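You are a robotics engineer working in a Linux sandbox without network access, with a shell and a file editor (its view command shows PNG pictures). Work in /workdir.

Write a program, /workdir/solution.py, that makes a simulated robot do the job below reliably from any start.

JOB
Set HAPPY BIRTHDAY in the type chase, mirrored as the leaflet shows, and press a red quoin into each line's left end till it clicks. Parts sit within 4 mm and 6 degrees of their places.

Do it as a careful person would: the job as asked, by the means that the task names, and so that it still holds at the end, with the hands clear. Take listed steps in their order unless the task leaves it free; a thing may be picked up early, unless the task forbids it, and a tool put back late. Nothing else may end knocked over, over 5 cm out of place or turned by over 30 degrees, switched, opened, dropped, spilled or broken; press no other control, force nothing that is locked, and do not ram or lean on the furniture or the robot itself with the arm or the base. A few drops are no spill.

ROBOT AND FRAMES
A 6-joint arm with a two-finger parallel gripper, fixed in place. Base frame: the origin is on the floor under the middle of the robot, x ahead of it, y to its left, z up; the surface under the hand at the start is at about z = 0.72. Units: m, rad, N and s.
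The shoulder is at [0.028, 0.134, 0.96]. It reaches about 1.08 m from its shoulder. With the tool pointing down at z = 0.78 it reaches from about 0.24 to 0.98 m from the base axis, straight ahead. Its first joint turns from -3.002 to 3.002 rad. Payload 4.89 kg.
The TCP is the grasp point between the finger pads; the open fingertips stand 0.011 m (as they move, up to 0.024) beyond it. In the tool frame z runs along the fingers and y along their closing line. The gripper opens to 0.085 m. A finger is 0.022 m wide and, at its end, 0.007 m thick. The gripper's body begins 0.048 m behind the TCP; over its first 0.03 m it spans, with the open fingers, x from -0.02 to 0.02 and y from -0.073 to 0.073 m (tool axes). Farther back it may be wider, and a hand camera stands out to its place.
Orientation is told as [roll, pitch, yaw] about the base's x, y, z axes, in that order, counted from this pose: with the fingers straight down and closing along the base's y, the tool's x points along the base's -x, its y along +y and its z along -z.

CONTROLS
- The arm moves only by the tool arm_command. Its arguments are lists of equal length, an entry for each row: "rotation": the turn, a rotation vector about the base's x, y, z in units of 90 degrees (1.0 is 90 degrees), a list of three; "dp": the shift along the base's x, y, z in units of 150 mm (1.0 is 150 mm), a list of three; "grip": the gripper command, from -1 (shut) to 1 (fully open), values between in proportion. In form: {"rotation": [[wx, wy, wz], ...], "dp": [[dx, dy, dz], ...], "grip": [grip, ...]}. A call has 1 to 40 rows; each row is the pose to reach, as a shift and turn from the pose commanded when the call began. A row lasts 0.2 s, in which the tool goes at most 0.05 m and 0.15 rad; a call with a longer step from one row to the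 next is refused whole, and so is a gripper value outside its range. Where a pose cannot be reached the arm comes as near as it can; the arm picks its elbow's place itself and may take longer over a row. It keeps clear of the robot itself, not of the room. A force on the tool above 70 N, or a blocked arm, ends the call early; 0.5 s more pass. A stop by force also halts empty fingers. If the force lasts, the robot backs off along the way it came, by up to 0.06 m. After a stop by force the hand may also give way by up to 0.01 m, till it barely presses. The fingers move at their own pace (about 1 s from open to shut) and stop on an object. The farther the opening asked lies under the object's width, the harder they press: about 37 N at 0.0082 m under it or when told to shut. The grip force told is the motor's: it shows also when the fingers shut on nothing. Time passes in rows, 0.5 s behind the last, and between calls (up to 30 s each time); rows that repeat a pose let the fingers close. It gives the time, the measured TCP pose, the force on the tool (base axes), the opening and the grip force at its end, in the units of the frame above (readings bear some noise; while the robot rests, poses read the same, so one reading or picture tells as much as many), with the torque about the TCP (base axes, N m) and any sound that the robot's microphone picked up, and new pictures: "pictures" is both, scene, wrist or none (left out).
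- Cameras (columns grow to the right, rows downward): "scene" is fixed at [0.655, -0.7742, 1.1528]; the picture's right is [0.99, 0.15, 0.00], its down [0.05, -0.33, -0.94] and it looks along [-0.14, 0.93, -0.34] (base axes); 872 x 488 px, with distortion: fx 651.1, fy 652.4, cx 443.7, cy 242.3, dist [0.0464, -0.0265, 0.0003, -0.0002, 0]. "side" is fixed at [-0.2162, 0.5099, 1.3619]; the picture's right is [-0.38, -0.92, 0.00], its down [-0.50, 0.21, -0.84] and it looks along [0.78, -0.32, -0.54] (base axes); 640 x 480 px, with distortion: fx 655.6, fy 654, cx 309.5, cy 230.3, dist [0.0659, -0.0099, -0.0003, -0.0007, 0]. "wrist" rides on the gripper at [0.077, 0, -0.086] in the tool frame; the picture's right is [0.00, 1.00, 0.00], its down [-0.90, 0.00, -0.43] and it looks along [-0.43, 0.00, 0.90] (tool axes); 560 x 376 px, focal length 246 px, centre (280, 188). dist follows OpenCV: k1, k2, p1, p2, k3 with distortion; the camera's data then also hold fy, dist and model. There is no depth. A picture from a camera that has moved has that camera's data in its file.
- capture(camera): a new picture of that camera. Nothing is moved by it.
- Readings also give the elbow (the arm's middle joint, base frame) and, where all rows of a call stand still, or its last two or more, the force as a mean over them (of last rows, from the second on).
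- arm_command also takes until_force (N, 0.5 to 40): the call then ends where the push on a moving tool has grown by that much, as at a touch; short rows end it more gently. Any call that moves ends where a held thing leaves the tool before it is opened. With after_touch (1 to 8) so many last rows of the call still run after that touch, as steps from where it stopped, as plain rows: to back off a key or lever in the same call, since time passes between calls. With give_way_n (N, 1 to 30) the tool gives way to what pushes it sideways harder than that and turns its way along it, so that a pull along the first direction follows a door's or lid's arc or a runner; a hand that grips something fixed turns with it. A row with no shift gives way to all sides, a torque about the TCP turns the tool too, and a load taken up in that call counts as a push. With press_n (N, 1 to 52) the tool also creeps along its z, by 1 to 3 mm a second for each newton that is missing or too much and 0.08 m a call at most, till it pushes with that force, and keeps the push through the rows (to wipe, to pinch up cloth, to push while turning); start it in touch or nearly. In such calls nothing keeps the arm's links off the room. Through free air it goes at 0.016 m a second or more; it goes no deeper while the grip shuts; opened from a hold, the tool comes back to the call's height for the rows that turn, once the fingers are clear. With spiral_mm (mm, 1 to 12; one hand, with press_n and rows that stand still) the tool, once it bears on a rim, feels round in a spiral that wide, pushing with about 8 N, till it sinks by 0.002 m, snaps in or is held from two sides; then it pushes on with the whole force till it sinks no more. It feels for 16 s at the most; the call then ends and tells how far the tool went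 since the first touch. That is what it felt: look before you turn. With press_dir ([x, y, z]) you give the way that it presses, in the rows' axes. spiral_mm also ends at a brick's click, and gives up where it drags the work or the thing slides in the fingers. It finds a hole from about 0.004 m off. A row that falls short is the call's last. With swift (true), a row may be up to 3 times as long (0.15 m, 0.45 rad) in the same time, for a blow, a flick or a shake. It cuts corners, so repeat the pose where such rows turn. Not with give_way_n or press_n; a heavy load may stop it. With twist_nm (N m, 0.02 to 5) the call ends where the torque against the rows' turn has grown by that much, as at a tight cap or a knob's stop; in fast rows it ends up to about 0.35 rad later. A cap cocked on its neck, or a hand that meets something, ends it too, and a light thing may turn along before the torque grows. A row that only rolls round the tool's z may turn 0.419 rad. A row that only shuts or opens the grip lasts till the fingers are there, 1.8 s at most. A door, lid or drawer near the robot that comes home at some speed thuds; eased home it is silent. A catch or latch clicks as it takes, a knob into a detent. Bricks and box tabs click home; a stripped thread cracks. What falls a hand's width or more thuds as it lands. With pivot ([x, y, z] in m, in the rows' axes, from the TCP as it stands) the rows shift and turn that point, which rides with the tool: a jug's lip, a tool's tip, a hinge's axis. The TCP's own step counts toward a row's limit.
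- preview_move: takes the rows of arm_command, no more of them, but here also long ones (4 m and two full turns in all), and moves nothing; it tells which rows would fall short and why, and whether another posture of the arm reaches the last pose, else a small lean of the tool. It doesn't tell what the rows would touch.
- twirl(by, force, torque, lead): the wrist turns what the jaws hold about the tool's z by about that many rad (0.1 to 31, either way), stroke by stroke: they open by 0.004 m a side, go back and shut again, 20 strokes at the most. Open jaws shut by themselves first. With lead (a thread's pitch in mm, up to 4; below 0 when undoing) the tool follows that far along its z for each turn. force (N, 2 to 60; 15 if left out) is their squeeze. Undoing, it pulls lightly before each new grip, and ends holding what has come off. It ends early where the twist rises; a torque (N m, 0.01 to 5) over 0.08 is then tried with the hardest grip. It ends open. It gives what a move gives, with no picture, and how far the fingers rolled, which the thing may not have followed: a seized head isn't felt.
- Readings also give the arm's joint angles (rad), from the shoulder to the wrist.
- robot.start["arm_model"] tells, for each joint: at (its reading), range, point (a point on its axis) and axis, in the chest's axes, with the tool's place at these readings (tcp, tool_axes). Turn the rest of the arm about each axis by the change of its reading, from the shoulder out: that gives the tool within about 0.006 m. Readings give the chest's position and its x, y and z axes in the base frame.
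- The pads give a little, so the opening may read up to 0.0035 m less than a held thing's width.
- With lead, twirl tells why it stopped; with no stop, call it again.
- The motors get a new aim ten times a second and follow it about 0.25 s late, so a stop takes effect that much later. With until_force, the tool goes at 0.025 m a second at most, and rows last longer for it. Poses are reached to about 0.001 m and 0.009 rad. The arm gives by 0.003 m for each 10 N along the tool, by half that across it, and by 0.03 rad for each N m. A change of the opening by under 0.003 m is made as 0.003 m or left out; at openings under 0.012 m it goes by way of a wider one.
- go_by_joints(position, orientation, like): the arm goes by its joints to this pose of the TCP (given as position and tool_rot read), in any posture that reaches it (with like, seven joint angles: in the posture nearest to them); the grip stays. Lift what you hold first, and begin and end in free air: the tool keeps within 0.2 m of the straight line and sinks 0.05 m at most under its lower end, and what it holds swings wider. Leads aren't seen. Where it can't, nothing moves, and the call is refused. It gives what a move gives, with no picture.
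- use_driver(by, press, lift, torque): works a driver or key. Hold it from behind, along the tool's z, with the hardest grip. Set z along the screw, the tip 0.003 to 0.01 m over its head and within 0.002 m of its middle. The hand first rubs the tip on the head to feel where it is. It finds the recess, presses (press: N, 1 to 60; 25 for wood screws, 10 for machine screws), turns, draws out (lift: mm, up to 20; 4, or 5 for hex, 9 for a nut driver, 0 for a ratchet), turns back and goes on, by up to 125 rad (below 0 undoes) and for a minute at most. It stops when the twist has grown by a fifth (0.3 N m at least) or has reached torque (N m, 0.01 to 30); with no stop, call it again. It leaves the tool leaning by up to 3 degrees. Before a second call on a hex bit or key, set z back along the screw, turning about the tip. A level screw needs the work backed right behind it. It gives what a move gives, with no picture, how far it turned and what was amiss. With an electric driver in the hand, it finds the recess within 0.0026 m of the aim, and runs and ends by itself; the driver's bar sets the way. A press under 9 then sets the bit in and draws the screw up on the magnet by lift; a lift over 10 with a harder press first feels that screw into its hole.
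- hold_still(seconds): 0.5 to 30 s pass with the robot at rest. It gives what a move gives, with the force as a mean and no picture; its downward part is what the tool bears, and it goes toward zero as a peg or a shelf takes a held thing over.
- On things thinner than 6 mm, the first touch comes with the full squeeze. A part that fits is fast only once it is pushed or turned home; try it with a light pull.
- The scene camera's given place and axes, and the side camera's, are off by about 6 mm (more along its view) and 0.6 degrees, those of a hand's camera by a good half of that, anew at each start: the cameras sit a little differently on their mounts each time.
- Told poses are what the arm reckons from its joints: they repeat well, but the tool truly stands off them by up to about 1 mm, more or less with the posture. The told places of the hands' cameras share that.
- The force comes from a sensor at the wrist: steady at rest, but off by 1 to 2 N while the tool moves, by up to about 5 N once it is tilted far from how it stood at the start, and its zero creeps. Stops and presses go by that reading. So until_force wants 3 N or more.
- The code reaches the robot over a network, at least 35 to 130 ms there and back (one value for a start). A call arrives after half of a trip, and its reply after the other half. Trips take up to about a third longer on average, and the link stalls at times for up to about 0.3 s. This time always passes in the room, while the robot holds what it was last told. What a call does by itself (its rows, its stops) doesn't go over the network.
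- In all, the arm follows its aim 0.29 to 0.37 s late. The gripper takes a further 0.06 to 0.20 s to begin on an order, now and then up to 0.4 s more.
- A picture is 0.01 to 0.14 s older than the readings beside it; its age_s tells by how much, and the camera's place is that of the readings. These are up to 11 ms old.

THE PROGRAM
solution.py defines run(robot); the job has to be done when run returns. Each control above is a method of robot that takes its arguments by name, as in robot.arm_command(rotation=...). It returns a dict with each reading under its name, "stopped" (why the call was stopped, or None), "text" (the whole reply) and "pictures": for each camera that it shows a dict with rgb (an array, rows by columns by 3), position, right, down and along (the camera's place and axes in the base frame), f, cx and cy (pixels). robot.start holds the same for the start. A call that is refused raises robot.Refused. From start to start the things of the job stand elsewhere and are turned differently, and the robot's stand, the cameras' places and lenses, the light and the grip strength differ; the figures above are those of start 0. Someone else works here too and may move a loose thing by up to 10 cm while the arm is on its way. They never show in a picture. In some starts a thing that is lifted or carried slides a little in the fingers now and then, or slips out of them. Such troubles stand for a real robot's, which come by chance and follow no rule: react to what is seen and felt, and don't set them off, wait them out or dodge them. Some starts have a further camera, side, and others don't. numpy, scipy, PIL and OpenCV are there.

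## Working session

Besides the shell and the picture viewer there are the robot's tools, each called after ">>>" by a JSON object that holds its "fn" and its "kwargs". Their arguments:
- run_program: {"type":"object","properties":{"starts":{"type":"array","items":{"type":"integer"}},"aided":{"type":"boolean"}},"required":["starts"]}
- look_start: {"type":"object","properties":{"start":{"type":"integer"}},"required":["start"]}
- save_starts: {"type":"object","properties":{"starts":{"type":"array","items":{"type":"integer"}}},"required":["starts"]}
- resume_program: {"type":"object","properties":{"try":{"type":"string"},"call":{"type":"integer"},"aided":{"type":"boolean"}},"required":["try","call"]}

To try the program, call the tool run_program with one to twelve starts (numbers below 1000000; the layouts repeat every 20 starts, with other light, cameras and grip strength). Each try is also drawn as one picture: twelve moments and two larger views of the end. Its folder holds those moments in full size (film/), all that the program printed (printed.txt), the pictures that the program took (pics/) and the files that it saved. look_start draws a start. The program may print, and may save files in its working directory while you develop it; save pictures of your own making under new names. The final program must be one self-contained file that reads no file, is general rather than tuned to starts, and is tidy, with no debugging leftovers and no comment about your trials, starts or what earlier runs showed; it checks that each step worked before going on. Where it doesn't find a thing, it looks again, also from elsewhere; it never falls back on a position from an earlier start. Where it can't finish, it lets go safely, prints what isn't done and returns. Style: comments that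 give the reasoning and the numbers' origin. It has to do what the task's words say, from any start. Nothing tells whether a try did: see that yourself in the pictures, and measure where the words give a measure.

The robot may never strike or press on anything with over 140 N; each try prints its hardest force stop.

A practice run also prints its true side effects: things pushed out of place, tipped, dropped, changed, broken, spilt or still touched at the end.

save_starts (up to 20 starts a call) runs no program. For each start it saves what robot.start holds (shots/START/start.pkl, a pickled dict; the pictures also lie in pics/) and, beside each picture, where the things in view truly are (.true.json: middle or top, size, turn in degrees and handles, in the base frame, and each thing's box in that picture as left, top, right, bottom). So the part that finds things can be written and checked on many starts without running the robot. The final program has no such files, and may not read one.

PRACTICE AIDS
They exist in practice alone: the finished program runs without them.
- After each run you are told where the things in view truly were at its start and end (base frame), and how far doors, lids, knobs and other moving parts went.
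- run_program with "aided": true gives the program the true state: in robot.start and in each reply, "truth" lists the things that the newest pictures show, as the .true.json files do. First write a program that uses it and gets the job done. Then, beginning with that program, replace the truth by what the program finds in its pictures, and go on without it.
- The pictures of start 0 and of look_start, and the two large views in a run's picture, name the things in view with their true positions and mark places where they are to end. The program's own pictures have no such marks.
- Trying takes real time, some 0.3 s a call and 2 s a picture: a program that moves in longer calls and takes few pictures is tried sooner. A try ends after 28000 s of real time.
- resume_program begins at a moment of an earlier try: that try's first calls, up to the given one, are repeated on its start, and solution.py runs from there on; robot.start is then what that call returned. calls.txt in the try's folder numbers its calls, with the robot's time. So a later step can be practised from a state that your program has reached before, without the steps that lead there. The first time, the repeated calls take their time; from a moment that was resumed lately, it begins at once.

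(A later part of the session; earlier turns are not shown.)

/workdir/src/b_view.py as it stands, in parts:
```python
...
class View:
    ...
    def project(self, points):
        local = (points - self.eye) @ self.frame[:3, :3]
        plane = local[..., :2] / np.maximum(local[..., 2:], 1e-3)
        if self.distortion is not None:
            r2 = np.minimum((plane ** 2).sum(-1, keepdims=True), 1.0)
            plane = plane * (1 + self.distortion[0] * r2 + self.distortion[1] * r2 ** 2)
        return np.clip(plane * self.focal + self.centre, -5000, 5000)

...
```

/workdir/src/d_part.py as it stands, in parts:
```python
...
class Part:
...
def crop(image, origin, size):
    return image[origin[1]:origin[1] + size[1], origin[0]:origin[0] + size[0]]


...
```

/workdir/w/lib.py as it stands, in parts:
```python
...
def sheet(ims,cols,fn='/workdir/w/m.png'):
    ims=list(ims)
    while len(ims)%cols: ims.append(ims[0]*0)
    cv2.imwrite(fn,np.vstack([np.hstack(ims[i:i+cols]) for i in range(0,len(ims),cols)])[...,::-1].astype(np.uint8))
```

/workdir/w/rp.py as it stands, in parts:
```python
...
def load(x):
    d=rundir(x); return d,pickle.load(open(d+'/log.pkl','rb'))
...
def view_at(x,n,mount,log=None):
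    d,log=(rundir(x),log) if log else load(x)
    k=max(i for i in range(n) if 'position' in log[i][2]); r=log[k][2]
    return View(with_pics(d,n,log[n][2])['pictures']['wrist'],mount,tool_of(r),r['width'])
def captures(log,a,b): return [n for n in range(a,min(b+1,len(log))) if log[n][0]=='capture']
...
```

```bash
cd /workdir; cat src/f_arm.py src/g_hold.py; cat w/dev.py
```

```text
# ------------------------------------------------------------------------------------------------
# The arm. Its lengths are those of robot.start["arm_model"].
# ------------------------------------------------------------------------------------------------
SHOULDER_PLACE = np.array([0.06, 0, 0.96])      # on the first joint's axis
HAND_LENGTH = 0.242                             # from the last two joints' crossing to the TCP
WRIST_LINK, SIDE_OFFSET = 0.0997, 0.1333
REACH = 0.805                                   # upper arm and forearm are 0.817 long when straight
ROLL_LIMIT = 2.95                               # the last joint ends at 3.05


def hand(position, yaw, lean=(0, 0, 0)):
    """A tool pose whose camera looks toward `yaw`: pointing down, then leant by a rotation vector."""
    result = pose(position, lean)
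    result[:3, :3] = result[:3, :3] @ flat((0, 0, 0), yaw)[:3, :3] @ DOWNWARD
    return result


def posture(tool):
    """The first and the last joint's angles for a tool pose, and the middles of the three wrist joints."""
    third = carry(tool, (0, 0, -HAND_LENGTH))
    x, y, _ = third - SHOULDER_PLACE
    swing = np.arctan2(y, x) - np.arcsin(min(1, SIDE_OFFSET / np.hypot(x, y)))
    sideways = np.array([-np.sin(swing), np.cos(swing), 0])
    link = unit(np.cross(tool[:3, 2], sideways))
    second = third - WRIST_LINK * link
    return swing, np.arctan2(tool[:3, 1] @ link, tool[:3, 1] @ sideways), (second - SIDE_OFFSET * sideways, second, third)


def roll_of(tool):
    return posture(tool)[1]


def stretch(tool):
    return norm(posture(tool)[2][0] - SHOULDER_PLACE)


def reachable(tool):
    return abs(roll_of(tool)) < ROLL_LIMIT and stretch(tool) < REACH


def leant(tool):
    """The pose, leant outward about the TCP by as little as brings it within reach."""
    axis = unit(np.cross(tool[:3, 3] - SHOULDER_PLACE, UP))
    for _ in range(15):
        if stretch(tool) >= REACH:
            tool = turned(tool, 0.04 * axis, tool[:3, 3])
    return tool


def way(start, end, step, turn):
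    """Poses along the straight line, turning the way round that keeps the last joint off its ends."""
    def numbers(tool):
        lean = lean_of(tool[:3, 2])
        swing, roll, _ = posture(tool)
        yaw = yaw_of(pose(rotvec=-lean)[:3, :3] @ tool[:3, :3] @ DOWNWARD)
        return np.r_[tool[:3, 3], swing - roll + wrap(yaw - swing + roll), lean]

    first = numbers(start)
    change = numbers(end) - first
    count = int(max(norm(change[:3]) / step, (abs(change[3]) + norm(change[4:])) / turn)) + 1
    return [hand(row[:3], row[3], row[4:]) for row in first + np.arange(1, count + 1)[:, None] / count * change]


class Arm:
    STEP, TURN = 0.045, 0.14        # per row, a little under the limits
    ROWS = 20                       # per call, so that a call never turns by half a turn

    def __init__(self, robot):
        self.robot, self.mount, self.opening = robot, np.zeros(6), FULL_OPENING
        self.heard = ""
        self.read(robot.start)

    def read(self, reply):
        """At rest and unloaded the tool is within 0.5 mm of its aim, so moves are counted from its reading."""
        self.tool = pose(reply["position"])
        self.tool[:3, :3] = Rotation.from_euler("xyz", reply["tool_rot"]).as_matrix() @ DOWNWARD
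        self.width, self.stopped = reply["width"], reply.get("stopped")
        self.heard += str(reply.get("heard", ""))

    def rows(self, poses, start):
        return {"rotation": [(rotvec_of(tool[:3, :3] @ start[:3, :3].T) / (np.pi / 2)).tolist() for tool in poses],
                "dp": [((tool[:3, 3] - start[:3, 3]) / 0.15).tolist() for tool in poses],
                "grip": [float(np.clip(2 * self.opening / FULL_OPENING - 1, -1, 1))] * len(poses)}

    def move(self, target, step=STEP, **options):
        """Go straight to a pose. Tells whether the arm was left to go all the way."""
        poses = way(self.tool, target, step, self.TURN)
        poses.append(poses[-1])     # lets the arm settle
        start = self.tool
        while poses:
            batch, poses = poses[:self.ROWS], poses[self.ROWS:]
            self.read(self.robot.arm_command(**self.rows(batch, start), **options))
            start = batch[-1]
            if self.stopped or ("until_force" not in options and norm(self.tool[:3, 3] - start[:3, 3]) > 0.01):
                return False
        return True

    def allows(self, stops):
        """Ask the robot whether it can pass through these poses without meeting itself."""
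        poses = [row for start, end in zip([self.tool] + stops, stops) for row in way(start, end, 0.2, 0.8)]
        return "would fall short" not in self.robot.preview_move(**self.rows(poses, self.tool))

    def feel(self, shift, step=0.002, force=4):
        """Move slowly until something is touched. Tells whether it was."""
        return not self.move(shifted(self.tool, shift), step, until_force=force)

    def press(self, force):
        self.read(self.robot.arm_command(**self.rows([self.tool] * 15, self.tool), press_n=force))

    def grip(self, opening):
        self.opening = opening
        self.read(self.robot.arm_command(**self.rows([self.tool] * 2, self.tool)))

    @property
    def holding(self):
        return self.width > self.opening + 0.004

    def look(self):
        return View(self.robot.capture(camera="wrist")["pictures"]["wrist"], self.mount, self.tool, self.width)
# ------------------------------------------------------------------------------------------------
# Ways to hold a part, and room for the hand
# ------------------------------------------------------------------------------------------------
SET_DEPTH = CHANNEL_DEPTH + 0.002       # fingertips this far over a part's base clear the chase's top
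# The body is as the task gives it; the base, the camera and the joints' housings were read off pictures.
HAND_BODY = np.vstack([box_points((-0.022, -0.075, -0.078), (0.022, 0.075, -0.046), 0.012),
                       box_points((-0.042, -0.042, -0.22), (0.042, 0.042, -0.078), 0.021),
                       box_points((0.04, -0.022, -0.125), (0.102, 0.022, -0.074), 0.015)])
HOUSING = 0.07 * unit(box_points((-1, -1, -1), (1, 1, 0.1), 0.7))


@functools.lru_cache(maxsize=None)
def hand_points(*openings):
    """Points that fill the hand at these openings, in the tool frame."""
    return np.vstack([HAND_BODY] + [box_points(low, high, 0.005 if high[2] > 0 else 0.01)
                                    for opening in openings for low, high in finger_boxes(opening)])


def has_room(tool, points, site, parts, margin):
    """Whether points that ride with the tool, and the wrist, keep this far from the site and the parts."""
    points = np.vstack([carry(tool, points)] + [middle + HOUSING for middle in posture(tool)[2]])
    if (points[:, 2] < site.ground(points) + margin).any():
        return False
    low = points[points[:, 2] < site.board_z + 0.07]
    for part in parts:
        local = (low - part.frame[:3, 3]) @ part.frame[:3, :3]
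        if ((local > part.low - margin) & (local < np.append(part.high[:2], part.height) + margin)).all(1).any():
            return False
    return True


class Hold:
    """A grip on a part: the tool's pose in the part's frame, from the fingertips' middle and two directions."""

    def __init__(self, part, tips, backward, closing):
        self.span = float(np.abs(closing) @ (np.append(part.high[:2], part.height) - part.low))
        self.tool = np.eye(4)
        self.tool[:3] = np.array([np.cross(backward, closing), closing, -backward,
                                  tips + fingertip(self.span) * backward]).T


def setting_holds(part):
    """Square from above and across the line. The fingers keep 1.5 mm short of the right-hand neighbour."""
    tips = np.array([min(0, part.width / 2 - FINGER_HALF - 0.0015), 0, SET_DEPTH])
    return [Hold(part, tips, UP, closing) for closing in AXES[[1, 4]]]


def moving_holds(part):
    """Grips that move a part as it lies, each with the part's direction that stays up.

    The plainest come first: upright and central, then to one side, then leant.
    """
    up, centre, half = part.upper_axis, (part.low + part.high) / 2, (part.high - part.low) / 2
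    height = 2 * half @ np.abs(up)
    for lean, offset, depth, closing in itertools.product(
            (0, 0.15, -0.15, 0.3, -0.3), (0, 0.005, -0.005, 0.009, -0.009), (height / 2 - 0.002, height - 0.007),
            AXES[np.abs(AXES @ up) < 0.5]):
        yield Hold(part, centre + (depth - height / 2) * up + offset * np.cross(closing, up),
                   np.cos(lean) * up + np.sin(lean) * np.cross(closing, up), closing), up


def turning_holds(part):
    """Slanted grips for a quarter turn toward lying face up, each with the part's direction that comes up.

    The tool leans one way before the turn and the other way after it, and the camera is on its upper side
    where it leans more. The tips clear the work top by 3 mm both times.
    """
    up, centre, half = part.upper_axis, (part.low + part.high) / 2, (part.high - part.low) / 2
    goals = [] if part.upright else [UP] if abs(up[2]) < 0.5 else AXES[[0, 3, 1, 4]]
    for goal, least, side in itertools.product(goals, np.radians((38, 45, 30)), (1, -1)):
        slant = least if side > 0 else np.pi / 2 - least
        tips = (centre + up * (FINGER_HALF * np.cos(slant) + 0.003 - half @ np.abs(up))
                + goal * (FINGER_HALF * np.sin(slant) + 0.003 - half @ np.abs(goal)))
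        yield Hold(part, tips, np.cos(slant) * goal + np.sin(slant) * up, side * np.cross(up, goal)), goal


def backed(tool):
    """Where the last, straight stretch toward a grip begins: with the tips just over the part."""
    return tool @ pose((0, 0, -0.024))




import pickle, time, traceback, sys
_run = run
class _Rec:
    def __init__(s, robot):
        s.r = robot; s.start = robot.start; s.Refused = robot.Refused; s.log = []; s.n = 0; s.clock = 0; s.t0 = time.time(); s.troubles = 0
        s.log.append(('start', {}, s.slim(robot.start)))
    def slim(s, r):
        r = dict(r); r.pop('truth', None)
        r['pictures'] = {k: {a: b for a, b in p.items() if a != 'rgb'} for k, p in r.get('pictures', {}).items()}
        return r
    def __getattr__(s, name):
        def f(**k):
            if time.time() - s.t0 > 2400 or s.clock > 1500 or s.troubles > 16: raise RuntimeError('dev budget')
            r = getattr(s.r, name)(**k); s.n += 1; s.clock = r.get('clock', s.clock); s.log.append((name, k, s.slim(r))); return r
        return f
def run(robot):
    rec = _Rec(robot); t = time.time(); c = time.process_time(); lines = []
    def dbg(*a): lines.append('%d %.0fs ' % (rec.n, rec.clock) + ' '.join(str(x) for x in a))
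    def pr(*a): dbg('PRINT', *a); rec.troubles += 1; sys.stdout.write(lines[-1][:110] + '\n')
    globals()['print'] = pr
    def mm(x): return np.round(np.asarray(x) * 1000, 1).tolist()
    def desc(p): return None if p is None else '%s%s yaw%.0f tilt%.0f%s' % (p.kind, np.round(p.middle * 1000).astype(int).tolist(), np.degrees(yaw_of(p.frame)), np.degrees(p.tilt), '*' * bool(p.seen_closely))
    def hook(cls, name, show):
        f = getattr(cls, name)
        def g(s, *a, **k):
            r = f(s, *a, **k); dbg(name, show(s, a, r)); return r
        setattr(cls, name, g)
    C = Compositor
    hook(C, 'find_chase', lambda s, a, r: (mm(s.site.chase[:3, 3]), round(yaw_of(s.site.chase), 3), mm(s.arm.mount)))
    hook(C, 'survey', lambda s, a, r: (len(s.loose), [desc(p) for p in s.loose]))
    hook(C, 'look_again', lambda s, a, r: (desc(a[0]), desc(r)))
    hook(C, 'inspect', lambda s, a, r: (len(s.loose), len(s.missing)))
    hook(C, 'pick', lambda s, a, r: (r, desc(a[0]), mm(a[1].tool[:3, 3]), mm(s.arm.width)))
    hook(C, 'put_down', lambda s, a, r: desc(a[0]))
    rel = lambda s: mm(carry(np.linalg.inv(s.site.chase), (s.arm.tool @ np.linalg.inv(s.held[1].tool))[:3, 3]))
    hook(C, 'seat', lambda s, a, r: (mm(a[:2]), rel(s)))
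    hook(C, 'slide', lambda s, a, r: rel(s))
    hook(C, 'leave', lambda s, a, r: (r.kind, mm(r.frame[:2, 3] - a), round(np.degrees(yaw_of(r.frame)), 1)))
    hook(C, 'set_quoin', lambda s, a, r: (s.arm.heard, mm(s.line_end(a[0]))))
    hook(C, 'track_chase', lambda s, a, r: (mm(s.site.chase[:2, 3]), round(np.degrees(yaw_of(s.site.chase)), 2), mm(carry(np.linalg.inv(s.held[0].at(s.arm.tool @ np.linalg.inv(s.held[1].tool)).frame), a[1][0].middle)[0]) if s.held else '', round(np.degrees(a[1][0].tilt), 1)))
    try: _run(rec)
    except Exception:
        dbg(traceback.format_exc()); sys.stdout.write(traceback.format_exc()[-600:])
    dbg('real %.0f cpu %.0f' % (time.time() - t, time.process_time() - c))
    open('dbg.txt', 'w').write('\n'.join(lines) + '\n'); pickle.dump(rec.log, open('log.pkl', 'wb'))
```

```bash
cd /workdir; sed -n 1,260p src/h_job.py
```

```text
# ------------------------------------------------------------------------------------------------
# The job
# ------------------------------------------------------------------------------------------------
class Upset(Exception):
    """A step went otherwise than planned. The part is looked for again and the step repeated."""


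class Unfinished(Exception):
    """The job can't be carried on."""


class Compositor:
    CARRY = 0.045       # what travels keeps this far over the board: a block on its end is 36 mm high
    GAP = 0.003         # a part goes down this far from its neighbour and is then slid up to it

    def __init__(self, robot):
        self.arm, self.start, self.site = Arm(robot), robot.start, None
        self.loose = []                             # parts, in the base frame
        self.lines = [[] for _ in LINES]            # set parts, in the chase's frame
        self.locked = []                            # likewise the quoins that have clicked
        self.held = None                            # the part in the fingers, and the hold on it
        self.surveys = 0

    @property
    def fixed(self):
        return [part.at(self.site.chase @ part.frame) for part in itertools.chain(self.locked, *self.lines)]

    @property
    def missing(self):
        """The kinds that are still to be set, each as often as it is needed."""
        return ([kind for (_, kinds), line in zip(LINES, self.lines) for kind in kinds[len(line):]]
                + ["quoin"] * (len(LINES) - len(self.locked)))

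    # ---- moving about --------------------------------------------------------------------------

    def go(self, target, **options):
        arrived = self.arm.move(target, **options)
        self.check_hold()
        if not arrived:
            raise Upset(f"the arm stopped short ({self.arm.stopped})")

    def feel(self, shift, step=0.002, force=4):
        touched = self.arm.feel(shift, step, force)
        self.check_hold()
        return touched

    def check_hold(self):
        if self.held and not self.arm.holding:
            self.held = None
            raise Upset("the part slipped out of the fingers")

    def bulk(self):
        """The hand with what it holds, in the tool frame."""
        points = hand_points(round(self.arm.opening, 3), round(self.arm.width, 3))
        if self.held:
            part, hold = self.held
            inside = box_points(part.low, (*part.high[:2], part.height), 0.008)
            points = np.vstack([points, carry(np.linalg.inv(hold.tool), inside)])
        return points

    def route(self, target):
        """Up, across and down, on the lowest level that is clear; None if there is none."""
        bulk, parts = self.bulk(), self.loose + self.fixed
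        for extra in (0, 0.03, 0.08, 0.16):
            level = self.site.board_z + self.CARRY + extra
            stops = [leant(shifted(tool, max(0, level - carry(tool, bulk)[:, 2].min()) * UP))
                     for tool in (self.arm.tool, target)]
            if (all(has_room(tool, bulk, self.site, parts, 0.004) for tool in way(*stops, 0.02, 0.2))
                    and self.arm.allows(stops + [target])):
                return stops + [target]
        return None

    def follow(self, stops):
        for stop in stops:
            if norm(stop[:3, 3] - self.arm.tool[:3, 3]) > 0.002 or np.abs(stop - self.arm.tool).max() > 0.02:
                self.go(stop)

    def travel(self, target):
        stops = self.route(target)
        if stops is None:       # from high over the chase the way to most places is free
            self.go(leant(shifted(self.arm.tool, max(0, self.site.board_z + 0.15 - self.arm.tool[2, 3]) * UP)))
            self.go(self.overview())
            stops = self.route(target)
        if stops is None:
            raise Upset("no clear way was found")
        self.follow(stops)

    def overview(self):
        return hand(carry(self.site.chase, (0, -0.04, 0.22)), yaw_of(self.site.chase) + np.pi / 2)

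    # ---- looking -------------------------------------------------------------------------------

    def first_sight(self):
        """A rough pose of the chase and the hand camera's picture of it, from 0.25 m above."""
        top = TABLE_GUESS + BOARD_THICK + CHASE_HEIGHT
        sights = [spot_chase(View(picture), (0.4, 0.3, top), 0.8, 0.006) for picture in self.start["pictures"].values()]
        # The chase scores over 0.6 and other things under 0.35. Failing that, the hand camera sweeps round.
        places = [chase[:3, 3] for score, chase in sorted(sights, key=lambda sight: -sight[0]) if score > 0.4]
        places += [carry(flat((0, 0, top), bearing), (0.6, 0, 0)) for bearing in (0.6, 1.1, 0.1, -0.5, -1.1)]
        self.go(shifted(self.arm.tool, max(0, top + 0.27 - self.arm.tool[2, 3]) * UP))
        for place in places:
            bearing = np.arctan2(place[1], place[0])
            self.go(hand(carry(flat(place, bearing), (-0.06, 0, 0.27)), bearing))
            view = self.arm.look()
            score, chase = spot_chase(view, place, 0.36, 0.004)
            chase, _, support = fit_chase([view], chase)
            if score > 0.4 and support > 15:
                return chase if chase[:2, 1] @ chase[:2, 3] > 0 else chase @ flat((0, 0, 0), np.pi), view
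        raise Unfinished("the chase wasn't found")

    def find_chase(self):
        """Touch the chase's middle bar for its height, then calibrate the hand camera on its rim."""
        chase, view = self.first_sight()
        self.arm.opening = 0
        self.go(hand(carry(chase, (0, 0, fingertip(0) + 0.04)), yaw_of(chase)))
        chase = fit_chase([self.arm.look()], chase)[0]
        self.go(hand(carry(chase, (0, 0, fingertip(0) + 0.025)), yaw_of(chase)))
        if not self.feel(-0.05 * UP):
            raise Unfinished("the chase wasn't felt")
        chase[2, 3] = self.arm.tool[2, 3] - fingertip(0)
        self.go(shifted(self.arm.tool, 0.04 * UP))
        self.arm.opening = FULL_OPENING
        views = [view]
        # Turning about the tool shows the camera's sideways error, pitching that along its view.
        for yaw, pitch in ((0, 0.4), (0, 0), (0.7, 0), (np.pi - 0.7, 0), (np.pi, 0), (np.pi, 0.4)):
            heading = flat(chase[:3, 3], yaw_of(chase) + yaw)
            self.go(hand(carry(heading, (-0.075 * pitch, 0, 0.106 - 0.1 * pitch)), yaw_of(heading), pitch * heading[:3, 1]))
            views.append(self.arm.look())
        chase, self.arm.mount, support = fit_chase(views, chase, self.arm.mount)
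        if support < 30:        # of 84 points, some 55 are in view and fit
            raise Unfinished("the chase's rim wasn't made out")
        self.site = Site(facing_marks(chase, views), views)

    def track_chase(self, view, parts):
        """The arm's small errors change with its posture, so the chase is fitted anew in each close picture."""
        chase, _, support = fit_chase([view], self.site.chase, None, (6, 3, 2.5), 0.001, parts + self.fixed + self.loose)
        if support < 4:         # even from beyond its end, with the fingers in the way, some 10 points show
            self.travel(self.overview())
            view = self.arm.look()
            rough = spot_chase(view, self.site.chase[:3, 3], 0.3, 0.003)[1]
            yaw = yaw_of(self.site.chase) + wrap(yaw_of(rough) - yaw_of(self.site.chase), np.pi)
            self.site.chase = fit_chase([view], flat(rough[:3, 3], yaw))[0]
            raise Upset("the chase wasn't where it was expected")
        self.site.chase = chase

    def look_at(self, place, height, yaws, sides):
        """Pictures of a place from beside it by these shares of the camera's height, at the first yaw that works."""
        def vantage(yaw, side):     # the place lies 15 degrees ahead of the camera's foot, clear of the fingers
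            camera = height - CAMERA_PLACE[2]
            heading = yaw - side
            return leant(hand(carry(flat(place, heading), (CAMERA_PLACE[0] - 0.27 * camera, side * camera, height)), heading))

        views = []
        for side in sorted(sides, key=lambda side: norm((vantage(yaws[0], side) - self.arm.tool)[:3, 3])):
            for yaw in yaws:
                target = vantage(yaw, side)
                stops = self.route(target) if reachable(target) else None
                if stops:
                    self.follow(stops)
                    views.append(self.arm.look())
                    break
        return views

    def survey(self):
        """Picture the work top, row by row, and find all loose parts. Each survey is wider than the last."""
        if self.surveys == 4:
            raise Unfinished("a part wasn't found")
        wider, self.surveys = 1 + 0.12 * self.surveys, self.surveys + 1
        views, columns = [], np.array([0.33, 0.11, -0.11, -0.33]) * wider
        for row, y in enumerate((0.08, -0.06 * wider, -0.2 * wider)):
            for x in columns[::(-1) ** row]:
                views += self.look_at(carry(self.site.chase, (x, y, 0)), 0.19 * wider,
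                                      yaw_of(self.site.chase) + np.pi / 2 + np.array([0, 1.2, -1.2, np.pi]), [0])
        self.site.chart(views)
        self.loose = detect(self.site, views, self.fixed, self.loose, sorted(set(self.missing)), self.site.chase[:3, 3], 0.7)

    def inspect(self, place, yaw, wide=False):
        """Bring up to date what is known of the parts round a place. Wide, it takes in 0.16 m."""
        now = posture(self.arm.tool)
        yaws = sorted(yaw + np.arange(8) * np.pi / 4,
                      key=lambda other: 2 * abs(np.sin(other - yaw)) + abs(roll_of(hand(place, other)) - now[1]))
        views = self.look_at(place, 0.21 if wide else 0.085, yaws, (-0.22, 0.22))
        if wide:
            views += self.look_at(place, 0.21, yaws[::-1], (-0.22, 0.22))
        self.loose = detect(self.site, views, self.fixed, self.loose, sorted(set(self.missing)), place, 0.16 if wide else 0.07)

    def likeliest(self, kind):
        """The loose part to look at next for this kind: one that seems to be it, else one that may be."""
        def surplus(part):
            return sum(other.kind == part.kind and other.upright for other in self.loose) > self.missing.count(part.kind)

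        def rank(part):
            return (not (part.kind == kind and part.upright), part.upright and not surplus(part),
                    not self.setting_options(part), norm(part.middle - self.site.chase[:3, 3]))

        return min((part for part in self.loose if part.kind == kind
                    or part.letter and kind in OUTLINES and not (part.upright and part.seen_closely)), key=rank, default=None)

    def close_look(self, kind):
        """A part that has just been seen from close by, and that is of this kind or hides its face."""
        for _ in range(40):
            guess = self.likeliest(kind)
            if guess is None:
                self.survey()
                continue
            part = self.look_again(guess)
            if part and (part.kind == kind or not part.upright):
                return part
        raise Unfinished("a part wasn't made out")

    def look_again(self, guess):
        """The part as close pictures show it now, or None if it has been moved."""
        self.inspect(guess.middle, yaw_of(guess.frame))
        self.loose = [part for part in self.loose if part is not guess]
        part = min(self.loose, key=lambda part: norm(part.middle - guess.middle), default=None)
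        if part and part.seen_closely and norm(part.middle - guess.middle) < 0.02:
            return part
        print(f"{guess.kind}: not where it was; looking round")
        self.inspect(guess.middle, yaw_of(guess.frame), wide=True)
        return None

    # ---- planning ------------------------------------------------------------------------------

    def opening_for(self, part, hold):
        """The widest opening at which the hand gets round the part with this hold, or None."""
        tool = part.frame @ hold.tool
        others = [other for other in self.loose + self.fixed if norm(other.middle - part.middle) > 0.005]
        if reachable(tool) and stretch(shifted(backed(tool), 0.03 * UP)) < REACH:
            for slack in (0.018, 0.009):
                points = hand_points(round(hold.span, 3), round(hold.span + slack, 3))
                if all(has_room(stop, points, self.site, others, 0.0015) for stop in (tool, backed(tool))):
                    return hold.span + slack
        return None

    def setting_options(self, part):
        """Holds that take the part straight to the chase, those with the least turning of the wrist first."""
        if not part.upright or part.tilt > 0.6:
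            return []
        turns = (0, np.pi) if part.kind in SYMMETRIC else (0,)
        options = [(part.at(part.frame @ flat((0, 0, 0), turn)), hold) for turn in turns for hold in setting_holds(part)]
        rolls = [(roll_of(self.arm.tool), roll_of(posed.frame @ hold.tool), roll_of(self.site.chase @ hold.tool))
                 for posed, hold in options]
        return [options[k] for k in np.argsort(np.abs(np.diff(rolls)).sum(1))
                if abs(rolls[k][2]) < ROLL_LIMIT - 0.3 and self.opening_for(*options[k])]

    def free_spots(self, near):
        """Level places with room round them, well within reach, the nearest first."""
        site = self.site
        spots = site.grid[::7, ::7].reshape(-1, 3).copy()
        spots[:, 2] = site.floor(spots)
        room = np.min([norm((spots - part.middle)[:, :2]) - 0.02 for part in self.loose]
                      + [outside_by(site.chase, CHASE_HALF, spots), 1.6 * np.abs(site.off_board(spots)),
                         site.look_up(cv2.distanceTransform(1 - site.foreign, cv2.DIST_L2, 5), spots, 0) * site.CELL - 0.03], 0)
        radius = norm((spots - SHOULDER_PLACE)[:, :2])
        cost = norm(spots - near) + norm(spots - site.chase[:3, 3]) + 10 * np.maximum(0.06 - room, 0)
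        return [spots[k] for k in np.argsort(cost) if room[k] > 0.04 and 0.42 < radius[k] < 0.8]

    def resting_pose(self, part, hold, goal):
        """Where the held part can be put down with its direction `goal` up and be taken on from; or None."""
        level = moved(part, np.r_[0, 0, 0, lean_of(UP, part.frame[:3, :3] @ goal)])
```

```bash
cd /workdir; sed -n 260,500p src/h_job.py; cat w/rp.py w/ed.py w/lib.py w/c.py w/reg.py
```

```text
        level = moved(part, np.r_[0, 0, 0, lean_of(UP, part.frame[:3, :3] @ goal)])
        points = hand_points(round(hold.span, 3), round(hold.span + 0.018, 3))
        others = [other for other in self.loose + self.fixed if other is not part]
        for spot, turn in itertools.product(self.free_spots(part.middle)[:90:6], (0, 0.8, -0.8, 1.6, -1.6, 2.4, -2.4, np.pi)):
            rest = moved(level, np.r_[spot - (*level.middle[:2], level.corners[:, 2].min()), 0, 0, turn])
            tool = rest.frame @ hold.tool
            if (reachable(tool) and stretch(shifted(tool, 0.06 * UP)) < REACH and posture(tool)[2][1][2] > tool[2, 3] + 0.1
                    and has_room(tool, points, self.site, others, 0.0015)
                    and (self.setting_options(rest) or any(self.opening_for(rest, later) for later, _ in turning_holds(rest)))):
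                return rest
        return None

    # ---- handling ------------------------------------------------------------------------------

    def pick(self, part, hold):
        """Take the part up. Tells False, with nothing moved, if the arm has no way there."""
        tool, self.arm.opening = part.frame @ hold.tool, self.opening_for(part, hold)
        stops = self.route(backed(tool))
        if not stops or not self.arm.allows(stops + [tool]):
            return False
        self.follow(stops)
        if abs(self.arm.width - self.arm.opening) > 0.003:
            self.arm.grip(self.arm.opening)
        if self.feel(tool[:3, 3] - self.arm.tool[:3, 3], 0.004, 6) and norm(tool[:3, 3] - self.arm.tool[:3, 3]) > 0.002:
            raise Upset("the fingers met something on the way down")
        self.arm.grip(max(hold.span - 0.012, 0))
        # The pads may give by 3.5 mm, on broad faces by 0.3. A spacer is only 2.8 mm narrower the other way.
        if not (-0.0015 if part.kind == "spacer" and part.upright else -0.0045) < self.arm.width - hold.span < 0.0035:
            raise Upset(f"the fingers shut to {self.arm.width * 1000:.0f} mm instead of {hold.span * 1000:.0f}")
        self.loose = [other for other in self.loose if norm(other.middle - part.middle) > 0.005]
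        self.held = (part, hold)
        if self.feel(0.012 * UP, 0.004, 12):
            self.held = None
            raise Upset("the part doesn't come up")
        return True

    def release(self, slack):
        self.held = None
        self.arm.grip(min(self.arm.width + slack, FULL_OPENING))
        self.go(leant(shifted(self.arm.tool, 0.04 * UP)))

    def put_down(self, rest):
        """Lower the held part onto a free spot by feel, as it may have slid in the fingers."""
        part, hold = self.held
        self.travel(shifted(rest.frame @ hold.tool, 0.018 * UP))
        if not self.feel(-0.026 * UP):
            raise Upset("the work top wasn't felt under the part")
        self.release(0.018)
        self.loose.append(rest)

    def rearrange(self, part):
        """Bring a part nearer to being settable: stand it up, or else move it to a roomy spot."""
        for hold, goal in itertools.chain(turning_holds(part), moving_holds(part)):
            rest = self.opening_for(part, hold) and self.resting_pose(part, hold, goal)
            if rest and self.pick(part, hold):
                self.put_down(rest)
                return True
        return False

    def make_room(self, part):
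        """Move one of the neighbours that leave the fingers no room."""
        for other in sorted(self.loose, key=lambda other: norm(other.middle - part.middle))[1:4]:
            if norm(other.middle - part.middle) < 0.08:
                other = self.look_again(other)
                if other is None or self.rearrange(other):
                    return
        raise Upset("the fingers have no room round the part")

    def fetch(self, kind):
        """Get a part of this kind into the fingers, held for setting."""
        for _ in range(8):
            part = self.close_look(kind)
            if any(self.pick(*option) for option in self.setting_options(part)):
                return
            print(f"{part.kind}: moving it to get a grip for setting")
            if not self.rearrange(part):
                self.make_room(part)
        raise Unfinished("a part couldn't be got into a grip for setting")

    def seat(self, x, y, play):
        """Lower the held part into a channel at (x, y) till it stands on the floor; x may be off by `play`."""
        part, hold = self.held
        slot = flat((x, y, -CHANNEL_DEPTH), 0)
        self.travel(shifted(self.site.chase @ slot @ hold.tool, 0.032 * UP))
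        view = self.arm.look()
        # The pads square and centre the part, so it can only have slid or turned between them.
        planned = part.at(self.arm.tool @ np.linalg.inv(hold.tool))
        axes = self.arm.tool[:3, :3]
        freedoms = np.array([np.r_[axes[:, 0], 0, 0, 0], np.r_[0, 0, 0, axes[:, 1]]])
        seen = fit_part(planned, [view], freedoms[:1])
        slide = (seen.middle - planned.middle) @ self.site.chase[:3, 0]
        # One picture tells a letter's turn to 0.06 rad, that of a part without a face to 0.17.
        if abs(slide) > play or fit_part(seen, [view], freedoms).tilt > (0.13 if part.letter else 0.3):
            raise Upset("the part has slid in the fingers")
        self.track_chase(view, [seen])
        # The channel is 1 mm wider than the part, whose foot is chamfered. A miss ends on an edge, 9 to
        # 10 mm too high; a part that has slid down in the fingers meets the floor up to 5 mm early.
        for aside in ((0, 0), (0, 0.8), (0, -0.8), (-1.2, 0), (1.2, 0), (0, 1.6), (0, -1.6)):
            tool = self.site.chase @ shifted(slot, np.append(aside, 0) / 1000 - (slide, 0, 0)) @ hold.tool
            for height, step in ((CHANNEL_DEPTH + 0.006, 0.004), (-0.004, 0.002)):
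                touched = self.feel(tool[:3, 3] + height * UP - self.arm.tool[:3, 3], step)
                if touched:
                    break
            early = self.arm.tool[2, 3] - tool[2, 3]
            if touched and early < 0.0065:
                self.go(shifted(self.arm.tool, 0.0007 * UP))
                return
            self.go(shifted(self.arm.tool, max(0.003, CHANNEL_DEPTH + 0.006 - early) * UP))
        raise Upset("the part doesn't go into the channel")

    def slide(self, distance):
        """Slide the seated part along its channel till it bears on what is there, some 3 mm farther at most."""
        along = np.sign(distance) * self.site.chase[:3, 0]
        contact = self.arm.tool[:3, 3] @ along + abs(distance)
        for force in (3, 6):        # rubbing on the channel's wall may pass for the lighter touch
            self.feel((contact + 0.003 - self.arm.tool[:3, 3] @ along) * along, 0.0006, force)
            if contact - self.arm.tool[:3, 3] @ along < 0.001:
                return

    def leave(self, x, y):
        """Let go of the seated part and see that it lies at (x, y). Gives it in the chase's frame."""
        kind = self.held[0].kind
        self.release(0.009)
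        view = self.arm.look()
        depth = CHANNEL_DEPTH - QUOIN_TRAVEL * (kind == "quoin")
        part = fit_part(Part(kind, self.site.chase @ flat((x, y, -depth), 0), depth), [view], SLIDING)
        self.track_chase(view, [part])
        placed = part.at(np.linalg.inv(self.site.chase) @ part.frame)
        if norm(placed.frame[:2, 3] - (x, y)) > 0.0025 or abs(yaw_of(placed.frame)) > 0.06:
            self.loose.append(part)
            raise Upset("the part doesn't lie in its place")
        return placed

    def line_end(self, index):
        """The x at which what is set of a line ends on the left."""
        line = self.lines[index]
        return line[-1].frame[0, 3] - line[-1].width / 2 if line else CHANNEL_END

    def set_type(self, index, kind):
        x, y = self.line_end(index) - WIDTH[kind] / 2, LINES[index][0]
        self.fetch(kind)
        self.seat(x - self.GAP, y, 0.002)
        self.slide(self.GAP)
        self.lines[index].append(self.leave(x, y))

    def set_quoin(self, index):
        """Seat a quoin in the middle of the gap, slide it to the end wall and press it till it clicks."""
        x, y = -CHANNEL_END + WIDTH["quoin"] / 2, LINES[index][0]
        play = (self.line_end(index) + CHANNEL_END - WIDTH["quoin"]) / 2
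        self.fetch("quoin")
        self.seat(x + play, y, 0.0015)
        self.slide(-play)
        quoin = self.leave(x, y)
        # Shut fingertips on its top push harder than a grip's friction would. It clicks at 20 to 30 N.
        self.arm.grip(0)
        self.go(hand(carry(self.site.chase @ quoin.frame, (0, 0, quoin.height + fingertip(0) + 0.005)),
                     yaw_of(self.arm.tool[:3, :3] @ DOWNWARD)))
        self.arm.heard = ""
        self.feel(-0.028 * UP, 0.0015, 36)
        if not self.arm.heard:
            self.arm.press(50)
        clicked = bool(self.arm.heard)
        self.arm.move(shifted(self.arm.tool, 0.07 * UP))    # up to 25 mm of this only unloads the arm
        if not clicked:
            self.loose.append(quoin.at(self.site.chase @ quoin.frame))
            raise Upset("the quoin didn't click")
        self.locked.append(Part("quoin", flat((x, y, -CHANNEL_DEPTH), 0), CHANNEL_DEPTH))

    def recover(self):
        """Empty the hand without dropping anything, then see how things lie round it."""
        place = np.append(self.arm.tool[:2, 3], self.site.board_z + 0.01)
        if self.held:
            part, hold = self.held
            part = part.at(self.arm.tool @ np.linalg.inv(hold.tool))
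            rest = self.resting_pose(part, hold, part.upper_axis)
            if rest is None:
                raise Unfinished("there is no free spot for the part")
            self.put_down(rest)
        else:
            if self.arm.holding:
                self.arm.grip(min(self.arm.width + 0.009, FULL_OPENING))
            self.go(leant(shifted(self.arm.tool, max(0, self.site.board_z + 0.085 - self.arm.tool[2, 3]) * UP)))
            self.inspect(place, yaw_of(self.site.chase) + np.pi / 2, wide=True)

    def persist(self, name, step, *arguments):
        """Repeat a step till it works."""
        upset = False
        for _ in range(10):
            try:
                if upset:
                    self.recover()
                return step(*arguments)
            except Upset as trouble:
                print(f"{name}: {trouble}")
                upset = True
        raise Unfinished(f"{name} didn't succeed")

    def proofread(self):
        """Look the chase over from two sides and name what isn't as the leaflet shows it."""
        views = [view for x in (0.06, -0.06) for view in self.look_at(
            carry(self.site.chase, (x, 0, 0)), 0.1, [yaw_of(self.site.chase) + np.pi / 2], (-0.22, 0.22))]
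        for view in views:
            view.evidence = self.site.evidence(view)
        faults = []
        for part in self.fixed:
            near = best_views(views, part.middle)
            seen = fit_part(part, near, SLIDING)
            _, score, area = match(seen, near)
            if norm(seen.middle - part.middle) > 0.003 or abs(wrap(yaw_of(seen.frame) - yaw_of(part.frame))) > 0.09 or score < 0.1 * area:
                faults.append(part.kind)
        return faults

    def work(self):
        self.find_chase()
        self.persist("the survey", self.survey)
        for index, (_, kinds) in enumerate(LINES):
            for kind in kinds:
                self.persist(kind, self.set_type, index, kind)
        for index in range(len(LINES)):
            self.persist("quoin", self.set_quoin, index)
        faults = self.proofread()
        if faults:
            raise Unfinished(f"out of place in the last look: {', '.join(faults)}")

    def withdraw(self):
        """Lower what is still held till it rests, let go and raise the hand."""
        arm = self.arm
        if self.held and arm.holding:
            arm.feel((self.site.table_z - arm.tool[2, 3]) * UP, 0.003)
            arm.grip(min(arm.width + 0.012, FULL_OPENING))
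        arm.move(leant(shifted(arm.tool, max(0, TABLE_GUESS + 0.2 - arm.tool[2, 3]) * UP)))


def run(robot):
    job = Compositor(robot)
    try:
        job.work()
        print("HAPPY BIRTHDAY is set and both quoins have clicked.")
    except (Unfinished, Upset, robot.Refused) as trouble:
        print(f"Not done: {trouble}. Still to be set: {', '.join(job.missing) or 'nothing'}.")
    job.withdraw()
import sys; sys.path.insert(0,'/workdir/w')
from lib import *
np.set_printoptions(precision=3,suppress=True,linewidth=160)
def rundir(x): return sorted(glob.glob('/workdir/runs/*start%s'%x))[-1] if '_' not in str(x) else '/workdir/runs/'+x
def load(x):
    d=rundir(x); return d,pickle.load(open(d+'/log.pkl','rb'))
@functools.lru_cache(None)
def numbers(d):
    ns=sorted(int(f.split('/')[-1].split('_')[0]) for f in glob.glob(d+'/pics/*_wrist.png')); log=pickle.load(open(d+'/log.pkl','rb'))
    return dict(zip([0]+[n for n in range(len(log)) if log[n][0]=='capture'],ns))
def with_pics(d,n,r):
    r=dict(r); r['pictures']={k:dict(p,rgb=cv2.imread('%s/pics/%03d_%s.png'%(d,numbers(d)[n],k))[...,::-1].copy()) for k,p in r['pictures'].items()}; return r
class End(Exception): pass
class Fake:
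    class Refused(Exception): pass
    def __init__(s,x,stop=None):
        s.d,s.log=load(x); s.n=0; s.start=with_pics(s.d,0,s.log[0][2]); s.stop=stop
    def __getattr__(s,name):
        def f(**k):
            s.n+=1
            if s.n>=len(s.log) or (s.stop and s.n>s.stop): raise End('end')
            if s.log[s.n][0]!=name: raise End('diverged at %d: %s vs %s'%(s.n,name,s.log[s.n][0]))
            return with_pics(s.d,s.n,s.log[s.n][2])
        return f
def view_at(x,n,mount,log=None):
    d,log=(rundir(x),log) if log else load(x)
    k=max(i for i in range(n) if 'position' in log[i][2]); r=log[k][2]
    return View(with_pics(d,n,log[n][2])['pictures']['wrist'],mount,tool_of(r),r['width'])
def captures(log,a,b): return [n for n in range(a,min(b+1,len(log))) if log[n][0]=='capture']
def base(x):
    """site (charted) and mount of a run, from its first pictures"""
    import os
    d,log=load(x); txt=open(d+'/dbg.txt').read().splitlines()
    n0=int([l for l in txt if ' find_chase ' in l][0].split()[0]); n1=int([l for l in txt if ' survey ' in l][0].split()[0])
    L=[l for l in txt if ' find_chase ' in l][0].split('find_chase ')[1]; c,yaw,m=eval(L); m=np.array(m)/1000
    V=[view_at(x,n,m,log) for n in captures(log,1,n0)]; S=[view_at(x,n,m,log) for n in captures(log,n0+1,n1)]
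    site=Site(flat(np.array(c)/1000,yaw),V); site.chart(S); return site,m,S,log,txt
def show_site(site,S,parts=()):
    mos=np.nan_to_num(np.nanmedian([site.plan(v,v.rgb,0.725) for v in S],0))
    P=np.array([site.plan(v,site.evidence(v).max(-1),0.739) for v in S]); occ=np.nansum(P,0)/np.maximum(np.isfinite(P).sum(0),2)
    o=np.dstack([np.clip(occ,0,1)*255,np.clip(occ,0,1)*255,(site.heights-site.table_z)/0.12*255]).clip(0,255)
    e=np.abs(site.off_board(site.grid))<0.002; o[e]=(255,0,0)
    return [cv2.resize(x[::-1],None,fx=1.4,fy=1.4) for x in (mos,o)]
def desc(p): return '%s%s y%.0f t%.0f up%s'%(p.kind,np.round(p.middle*1000).astype(int).tolist(),np.degrees(yaw_of(p.frame)),np.degrees(p.tilt),p.upper_axis.astype(int).tolist())
def job_of(x):
    import os
    fn='/workdir/w/cache_%s.pkl'%x
    site,m,S,log,txt=base(x); job=Compositor(Fake(x)); job.site=site; job.arm.mount=m
    if not os.path.exists(fn): pickle.dump([(p.kind,p.frame) for p in detect(site,S,[],[],list(WIDTH),site.chase[:3,3],0.7)],open(fn,'wb'))
    job.loose=[Part(*p) for p in pickle.load(open(fn,'rb'))]; return job,log,txt
def sub(f,a,b):
    f='/workdir/src/'+f if '/' not in f else f
    s=open(f).read(); assert s.count(a)==1,(f,a,s.count(a)); open(f,'w').write(s.replace(a,b))
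def between(f,a,z,b):
    f='/workdir/src/'+f if '/' not in f else f
    s=open(f).read(); assert s.count(a)==1,(f,a,s.count(a)); i=s.index(a); j=s.index(z,i+1) if z else len(s); open(f,'w').write(s[:i]+b+s[j:])
import glob,pickle,time,sys
src=''.join(open(f).read() for f in sorted(glob.glob('/workdir/src/*.py')))
exec(compile(src,'src','exec'),globals())
def tool_of(r):
    T=np.eye(4); T[:3,:3]=Rotation.from_euler('xyz',r['tool_rot']).as_matrix()@DOWNWARD; T[:3,3]=r['position']; return T
def kind_of(th): return {'spacing':'spacer','spring':'quoin'}.get(th['name'].split()[0]) or th['name'].split()[1].upper()
def truth_part(th):
    c=np.array(th['centre']); c[2]=0.720 if c[2]<0.735 else 0.7288
    return Part(kind_of(th),flat(c,np.radians(th['yaw'])))
def datasets():
    cal=pickle.load(open('/workdir/w/cal.pkl','rb'))
    for f,x in cal.items():
        D=pickle.load(open(f,'rb')); m=np.r_[x[:3],-x[3:6]]
        for r in D['log']: r['view']=View(r['pictures']['wrist'],m,tool_of(r),r['width'])
        D['name']=f[14:-8]; D['chase']=flat([x[6],x[7],x[9]],x[8]); D['mount']=m
        yield D
def outline(im,part,view,s,col=(0,255,0),off=(0,0)):
    c=part.draw(view,np.array(off),np.array([im.shape[1]//s,im.shape[0]//s]),s)
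    e=(c!=np.roll(c,1,0))|(c!=np.roll(c,1,1)); im[:e.shape[0],:e.shape[1]][e]=col
def tile(part,view,s=3,n=100,more=()):
    p=view.project(part.middle); o=np.clip((p-n/2).astype(int),0,view.size-n)
    im=cv2.resize(crop(view.rgb*(0.6+0.4*view.clear[...,None])+(1-view.clear[...,None])*[40,0,40],o,(n,n)),None,fx=s,fy=s,interpolation=cv2.INTER_CUBIC).clip(0,255).astype(np.uint8)
    for q in more: outline(im,q,view,s,(255,0,255),o)
    outline(im,part,view,s,(0,255,0),o); return im
def sheet(ims,cols,fn='/workdir/w/m.png'):
    ims=list(ims)
    while len(ims)%cols: ims.append(ims[0]*0)
    cv2.imwrite(fn,np.vstack([np.hstack(ims[i:i+cols]) for i in range(0,len(ims),cols)])[...,::-1].astype(np.uint8))
from rp import *
# c.py START a b : list calls
d,log=load(sys.argv[1])
for n in range(int(sys.argv[2]),min(int(sys.argv[3])+1,len(log))):
    name,k,r=log[n]
    if name in('capture',): print(n,name); continue
    if name=='preview_move': print(n,name,'would fall short' in r, str(r.get('would fall short',''))[:150]); continue
    print(n,len(k.get('dp',[])),'dp',(np.array(k['dp'][-1])*150).round(1) if 'dp' in k else '', {a:b for a,b in k.items() if a not in('dp','rotation','grip')},'->',(np.array(r['position'])*1000).round(1),np.round(r['tool_rot'],2),'F',np.round(r['wrist_force'],1),'w%.1f'%(r['width']*1000),'t%.0f'%r['clock'],r.get('stopped') or '',r.get('heard',''))
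from rp import *
import json,warnings; warnings.simplefilter('ignore')
def truth(s):
    T=[]
    for f in glob.glob(f'/workdir/shots/{int(s)%20}/**/*.true.json',recursive=True):
        d=json.load(open(f)); d=d if isinstance(d,list) else d.get('things',d)
        for t in d:
            if all(norm(np.subtract(t['centre'],u['centre']))>0.005 for u in T): T.append(t)
    return T
pl=plausible; stats=[]
def spy(part,views):
    e,m=(np.array([match(part,[v],STILL,w)[1:] for v in views]) for w in (EDGES,MATERIALS)); r=pl(part,views)
    stats.append((part,r,(e[:,0]/e[:,1]).min(),e[:,0].sum()/e[:,1].sum(),m[:,0].sum()/m[:,1].sum(),within_reach(part,views)/m[:,1].sum())); return r
import lib; lib.plausible=spy
for x in sys.argv[1:]:
    site,m,S,log,txt=base(x); t=time.time(); stats.clear()
    P=detect(site,S,[],[],list(WIDTH),site.chase[:3,3],0.7); T=truth(x); out=[]
    for th in T:
        p=min(P,key=lambda p:norm(p.middle[:2]-th['centre'][:2])); d=norm(p.middle[:2]-th['centre'][:2])
        if d>0.006 or p.kind!=kind_of(th) or (th['tilt']<45 and abs(wrap(yaw_of(p.frame)-np.radians(th['yaw']),np.pi if p.kind in SYMMETRIC else 2*np.pi))>0.15): out.append('%s y%d t%d->%s d%.0f'%(kind_of(th),th['yaw'],th['tilt'],desc(p),d*1000))
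    A=np.array([s[2:] for s in stats if s[1]])
    print(x,len(P),''.join(sorted(p.kind[0] for p in P)),'%.0fs'%(time.time()-t),'min edge %.2f mean %.2f margin %.2f'%(A[:,0].min(),A[:,1].min(),(A[:,2]-0.6*A[:,3]).min()),out,'REJ',[(desc(s[0]),np.round(s[2:],2).tolist()) for s in stats if not s[1]],flush=True)
```

```bash
cd /workdir/w; cat > q4.py <<'E'
from rp import *
Q=pickle.load(open('quoins.pkl','rb')); print(len(Q), [(q[0],q[1]) for q in Q])
E
python q4.py; grep -n "quoin" ../runs/012_start220/dbg.txt | cut -c1-200 | tail -40
```

```text
48 [('010_start222', 478), ('010_start222', 577), ('010_start223', 509), ('010_start223', 538), ('010_start225', 736), ('010_start225', 765), ('010_start228', 489), ('010_start228', 514), ('010_start228', 550), ('010_start228', 578), ('011_start221', 646), ('011_start221', 706), ('011_start221', 735), ('011_start229', 660), ('011_start229', 685), ('011_start229', 715), ('011_start235', 643), ('011_start235', 678), ('011_start235', 741), ('012_start220', 531), ('012_start220', 552), ('012_start220', 572), ('012_start220', 635), ('012_start224', 518), ('012_start224', 548), ('012_start226', 493), ('012_start226', 522), ('012_start230', 592), ('012_start230', 617), ('012_start230', 647), ('012_start230', 684), ('012_start232', 481), ('012_start232', 516), ('012_start233', 481), ('012_start233', 510), ('012_start233', 535), ('012_start236', 708), ('012_start236', 738), ('012_start236', 759), ('012_start236', 779), ('012_start247', 522), ('012_start247', 551), ('012_start247', 572), ('012_start247', 593), ('012_start247', 644), ('012_start251', 533), ('012_start251', 562), ('012_start251', 591)]
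135:539 624s pick (True, 'quoin[436, 357, 739] yaw21 tilt90*', [-17.1, 0.0, 27.1], 35.9)
136:546 635s put_down quoin[407, 276, 739] yaw20 tilt0
138:552 640s look_again ('quoin[407, 276, 739] yaw20 tilt0', 'quoin[406, 276, 739] yaw20 tilt90*')
139:552 640s PRINT quoin: moving it to get a grip for setting
140:559 650s pick (True, 'quoin[406, 276, 739] yaw20 tilt90*', [-15.9, 0.0, 28.0], 35.9)
141:566 661s put_down quoin[467, 335, 739] yaw20 tilt0
143:572 665s look_again ('quoin[467, 335, 739] yaw20 tilt0', 'quoin[467, 335, 739] yaw20 tilt0*')
144:579 674s pick (True, 'quoin[467, 335, 739] yaw20 tilt0', [-2.5, 0.0, 35.1], 35.9)
149:598 698s leave ('quoin', [-0.2, -0.0], np.float64(0.2))
150:603 709s PRINT quoin: the quoin didn't click
153:635 731s look_again ('quoin[511, 254, 744] yaw-45 tilt0', 'quoin[510, 255, 741] yaw166 tilt96*')
154:635 731s PRINT quoin: moving it to get a grip for setting
155:635 731s PRINT quoin: the fingers have no room round the part
158:654 748s look_again ('quoin[510, 255, 744] yaw-46 tilt0', 'quoin[511, 254, 744] yaw-45 tilt0*')
159:661 761s pick (True, 'quoin[511, 254, 744] yaw-45 tilt0', [-2.5, 0.0, 35.1], 35.9)
164:679 782s leave ('quoin', [0.0, 0.2], np.float64(0.2))
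165:684 793s PRINT quoin: the quoin didn't click
168:703 811s look_again ('quoin[804, 128, 739] yaw156 tilt0*', 'quoin[803, 128, 739] yaw156 tilt0*')
169:710 820s pick (True, 'quoin[803, 128, 739] yaw-24 tilt0', [-2.5, 0.0, 35.1], 35.9)
170:715 824s PRINT quoin: the part has slid in the fingers
171:722 834s put_down quoin[437, 306, 739] yaw-45 tilt0
173:728 837s look_again ('quoin[437, 306, 739] yaw-45 tilt0', 'quoin[437, 306, 739] yaw-45 tilt0*')
174:735 846s pick (True, 'quoin[437, 306, 739] yaw-45 tilt0', [-2.5, 0.0, 35.1], 35.9)
176:754 866s PRINT quoin: the part doesn't go into the channel
177:761 876s put_down quoin[437, 306, 739] yaw-45 tilt0
179:767 879s look_again ('quoin[437, 306, 739] yaw-45 tilt0', 'quoin[436, 306, 739] yaw-45 tilt0*')
180:774 887s pick (True, 'quoin[436, 306, 739] yaw-45 tilt0', [-2.5, 0.0, 35.1], 35.9)
182:793 908s PRINT quoin: the part doesn't go into the channel
183:800 917s put_down quoin[437, 306, 739] yaw-45 tilt0
185:806 921s look_again ('quoin[437, 306, 739] yaw-45 tilt0', 'quoin[437, 307, 739] yaw-45 tilt0*')
186:813 929s pick (True, 'quoin[437, 307, 739] yaw-45 tilt0', [-2.5, 0.0, 35.1], 35.9)
188:832 950s PRINT quoin: the part doesn't go into the channel
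189:839 960s put_down quoin[437, 306, 739] yaw-45 tilt0
191:845 963s look_again ('quoin[437, 306, 739] yaw-45 tilt0', 'quoin[437, 306, 739] yaw-45 tilt0*')
192:852 972s pick (True, 'quoin[437, 306, 739] yaw-45 tilt0', [-2.5, 0.0, 35.1], 35.9)
194:871 993s PRINT quoin: the part doesn't go into the channel
195:878 1002s put_down quoin[437, 306, 739] yaw-45 tilt0
204:    self.persist("quoin", self.set_quoin, index)
210:  File "solution.py", line 1473, in set_quoin
211:    self.fetch("quoin")
```

```bash
cd /workdir/w; cat > q4.py <<'E'
from rp import *
Q=pickle.load(open('quoins.pkl','rb'))
def get(run,n):
    q=[q for q in Q if q[0]==run and q[1]==n][0]; d,log=load(run)
    V=[view_at(run,k,q[3],log) for k in captures(log,n-5,n)][-2:]
    return Part('quoin',q[2]),V
if __name__=='__main__':
    ims=[]
    for run,n in (('012_start220',531),('012_start220',552),('012_start220',572),('012_start236',738),('012_start236',759),('012_start236',779)):
        p,V=get(run,n)
        for v in V:
            c=v.project(p.middle); o=np.clip((c-40).astype(int),0,v.size-80)
            im=crop(v.rgb,o,(80,80)); im=cv2.resize(im,None,fx=4,fy=4,interpolation=cv2.INTER_CUBIC).clip(0,255)
            ims.append(im)
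    ims=[ims[k] for k in (0,2,4,1,3,5,6,8,10,7,9,11)]
    sheet(ims,3)
E
python q4.py
```

```text
(no output)
```

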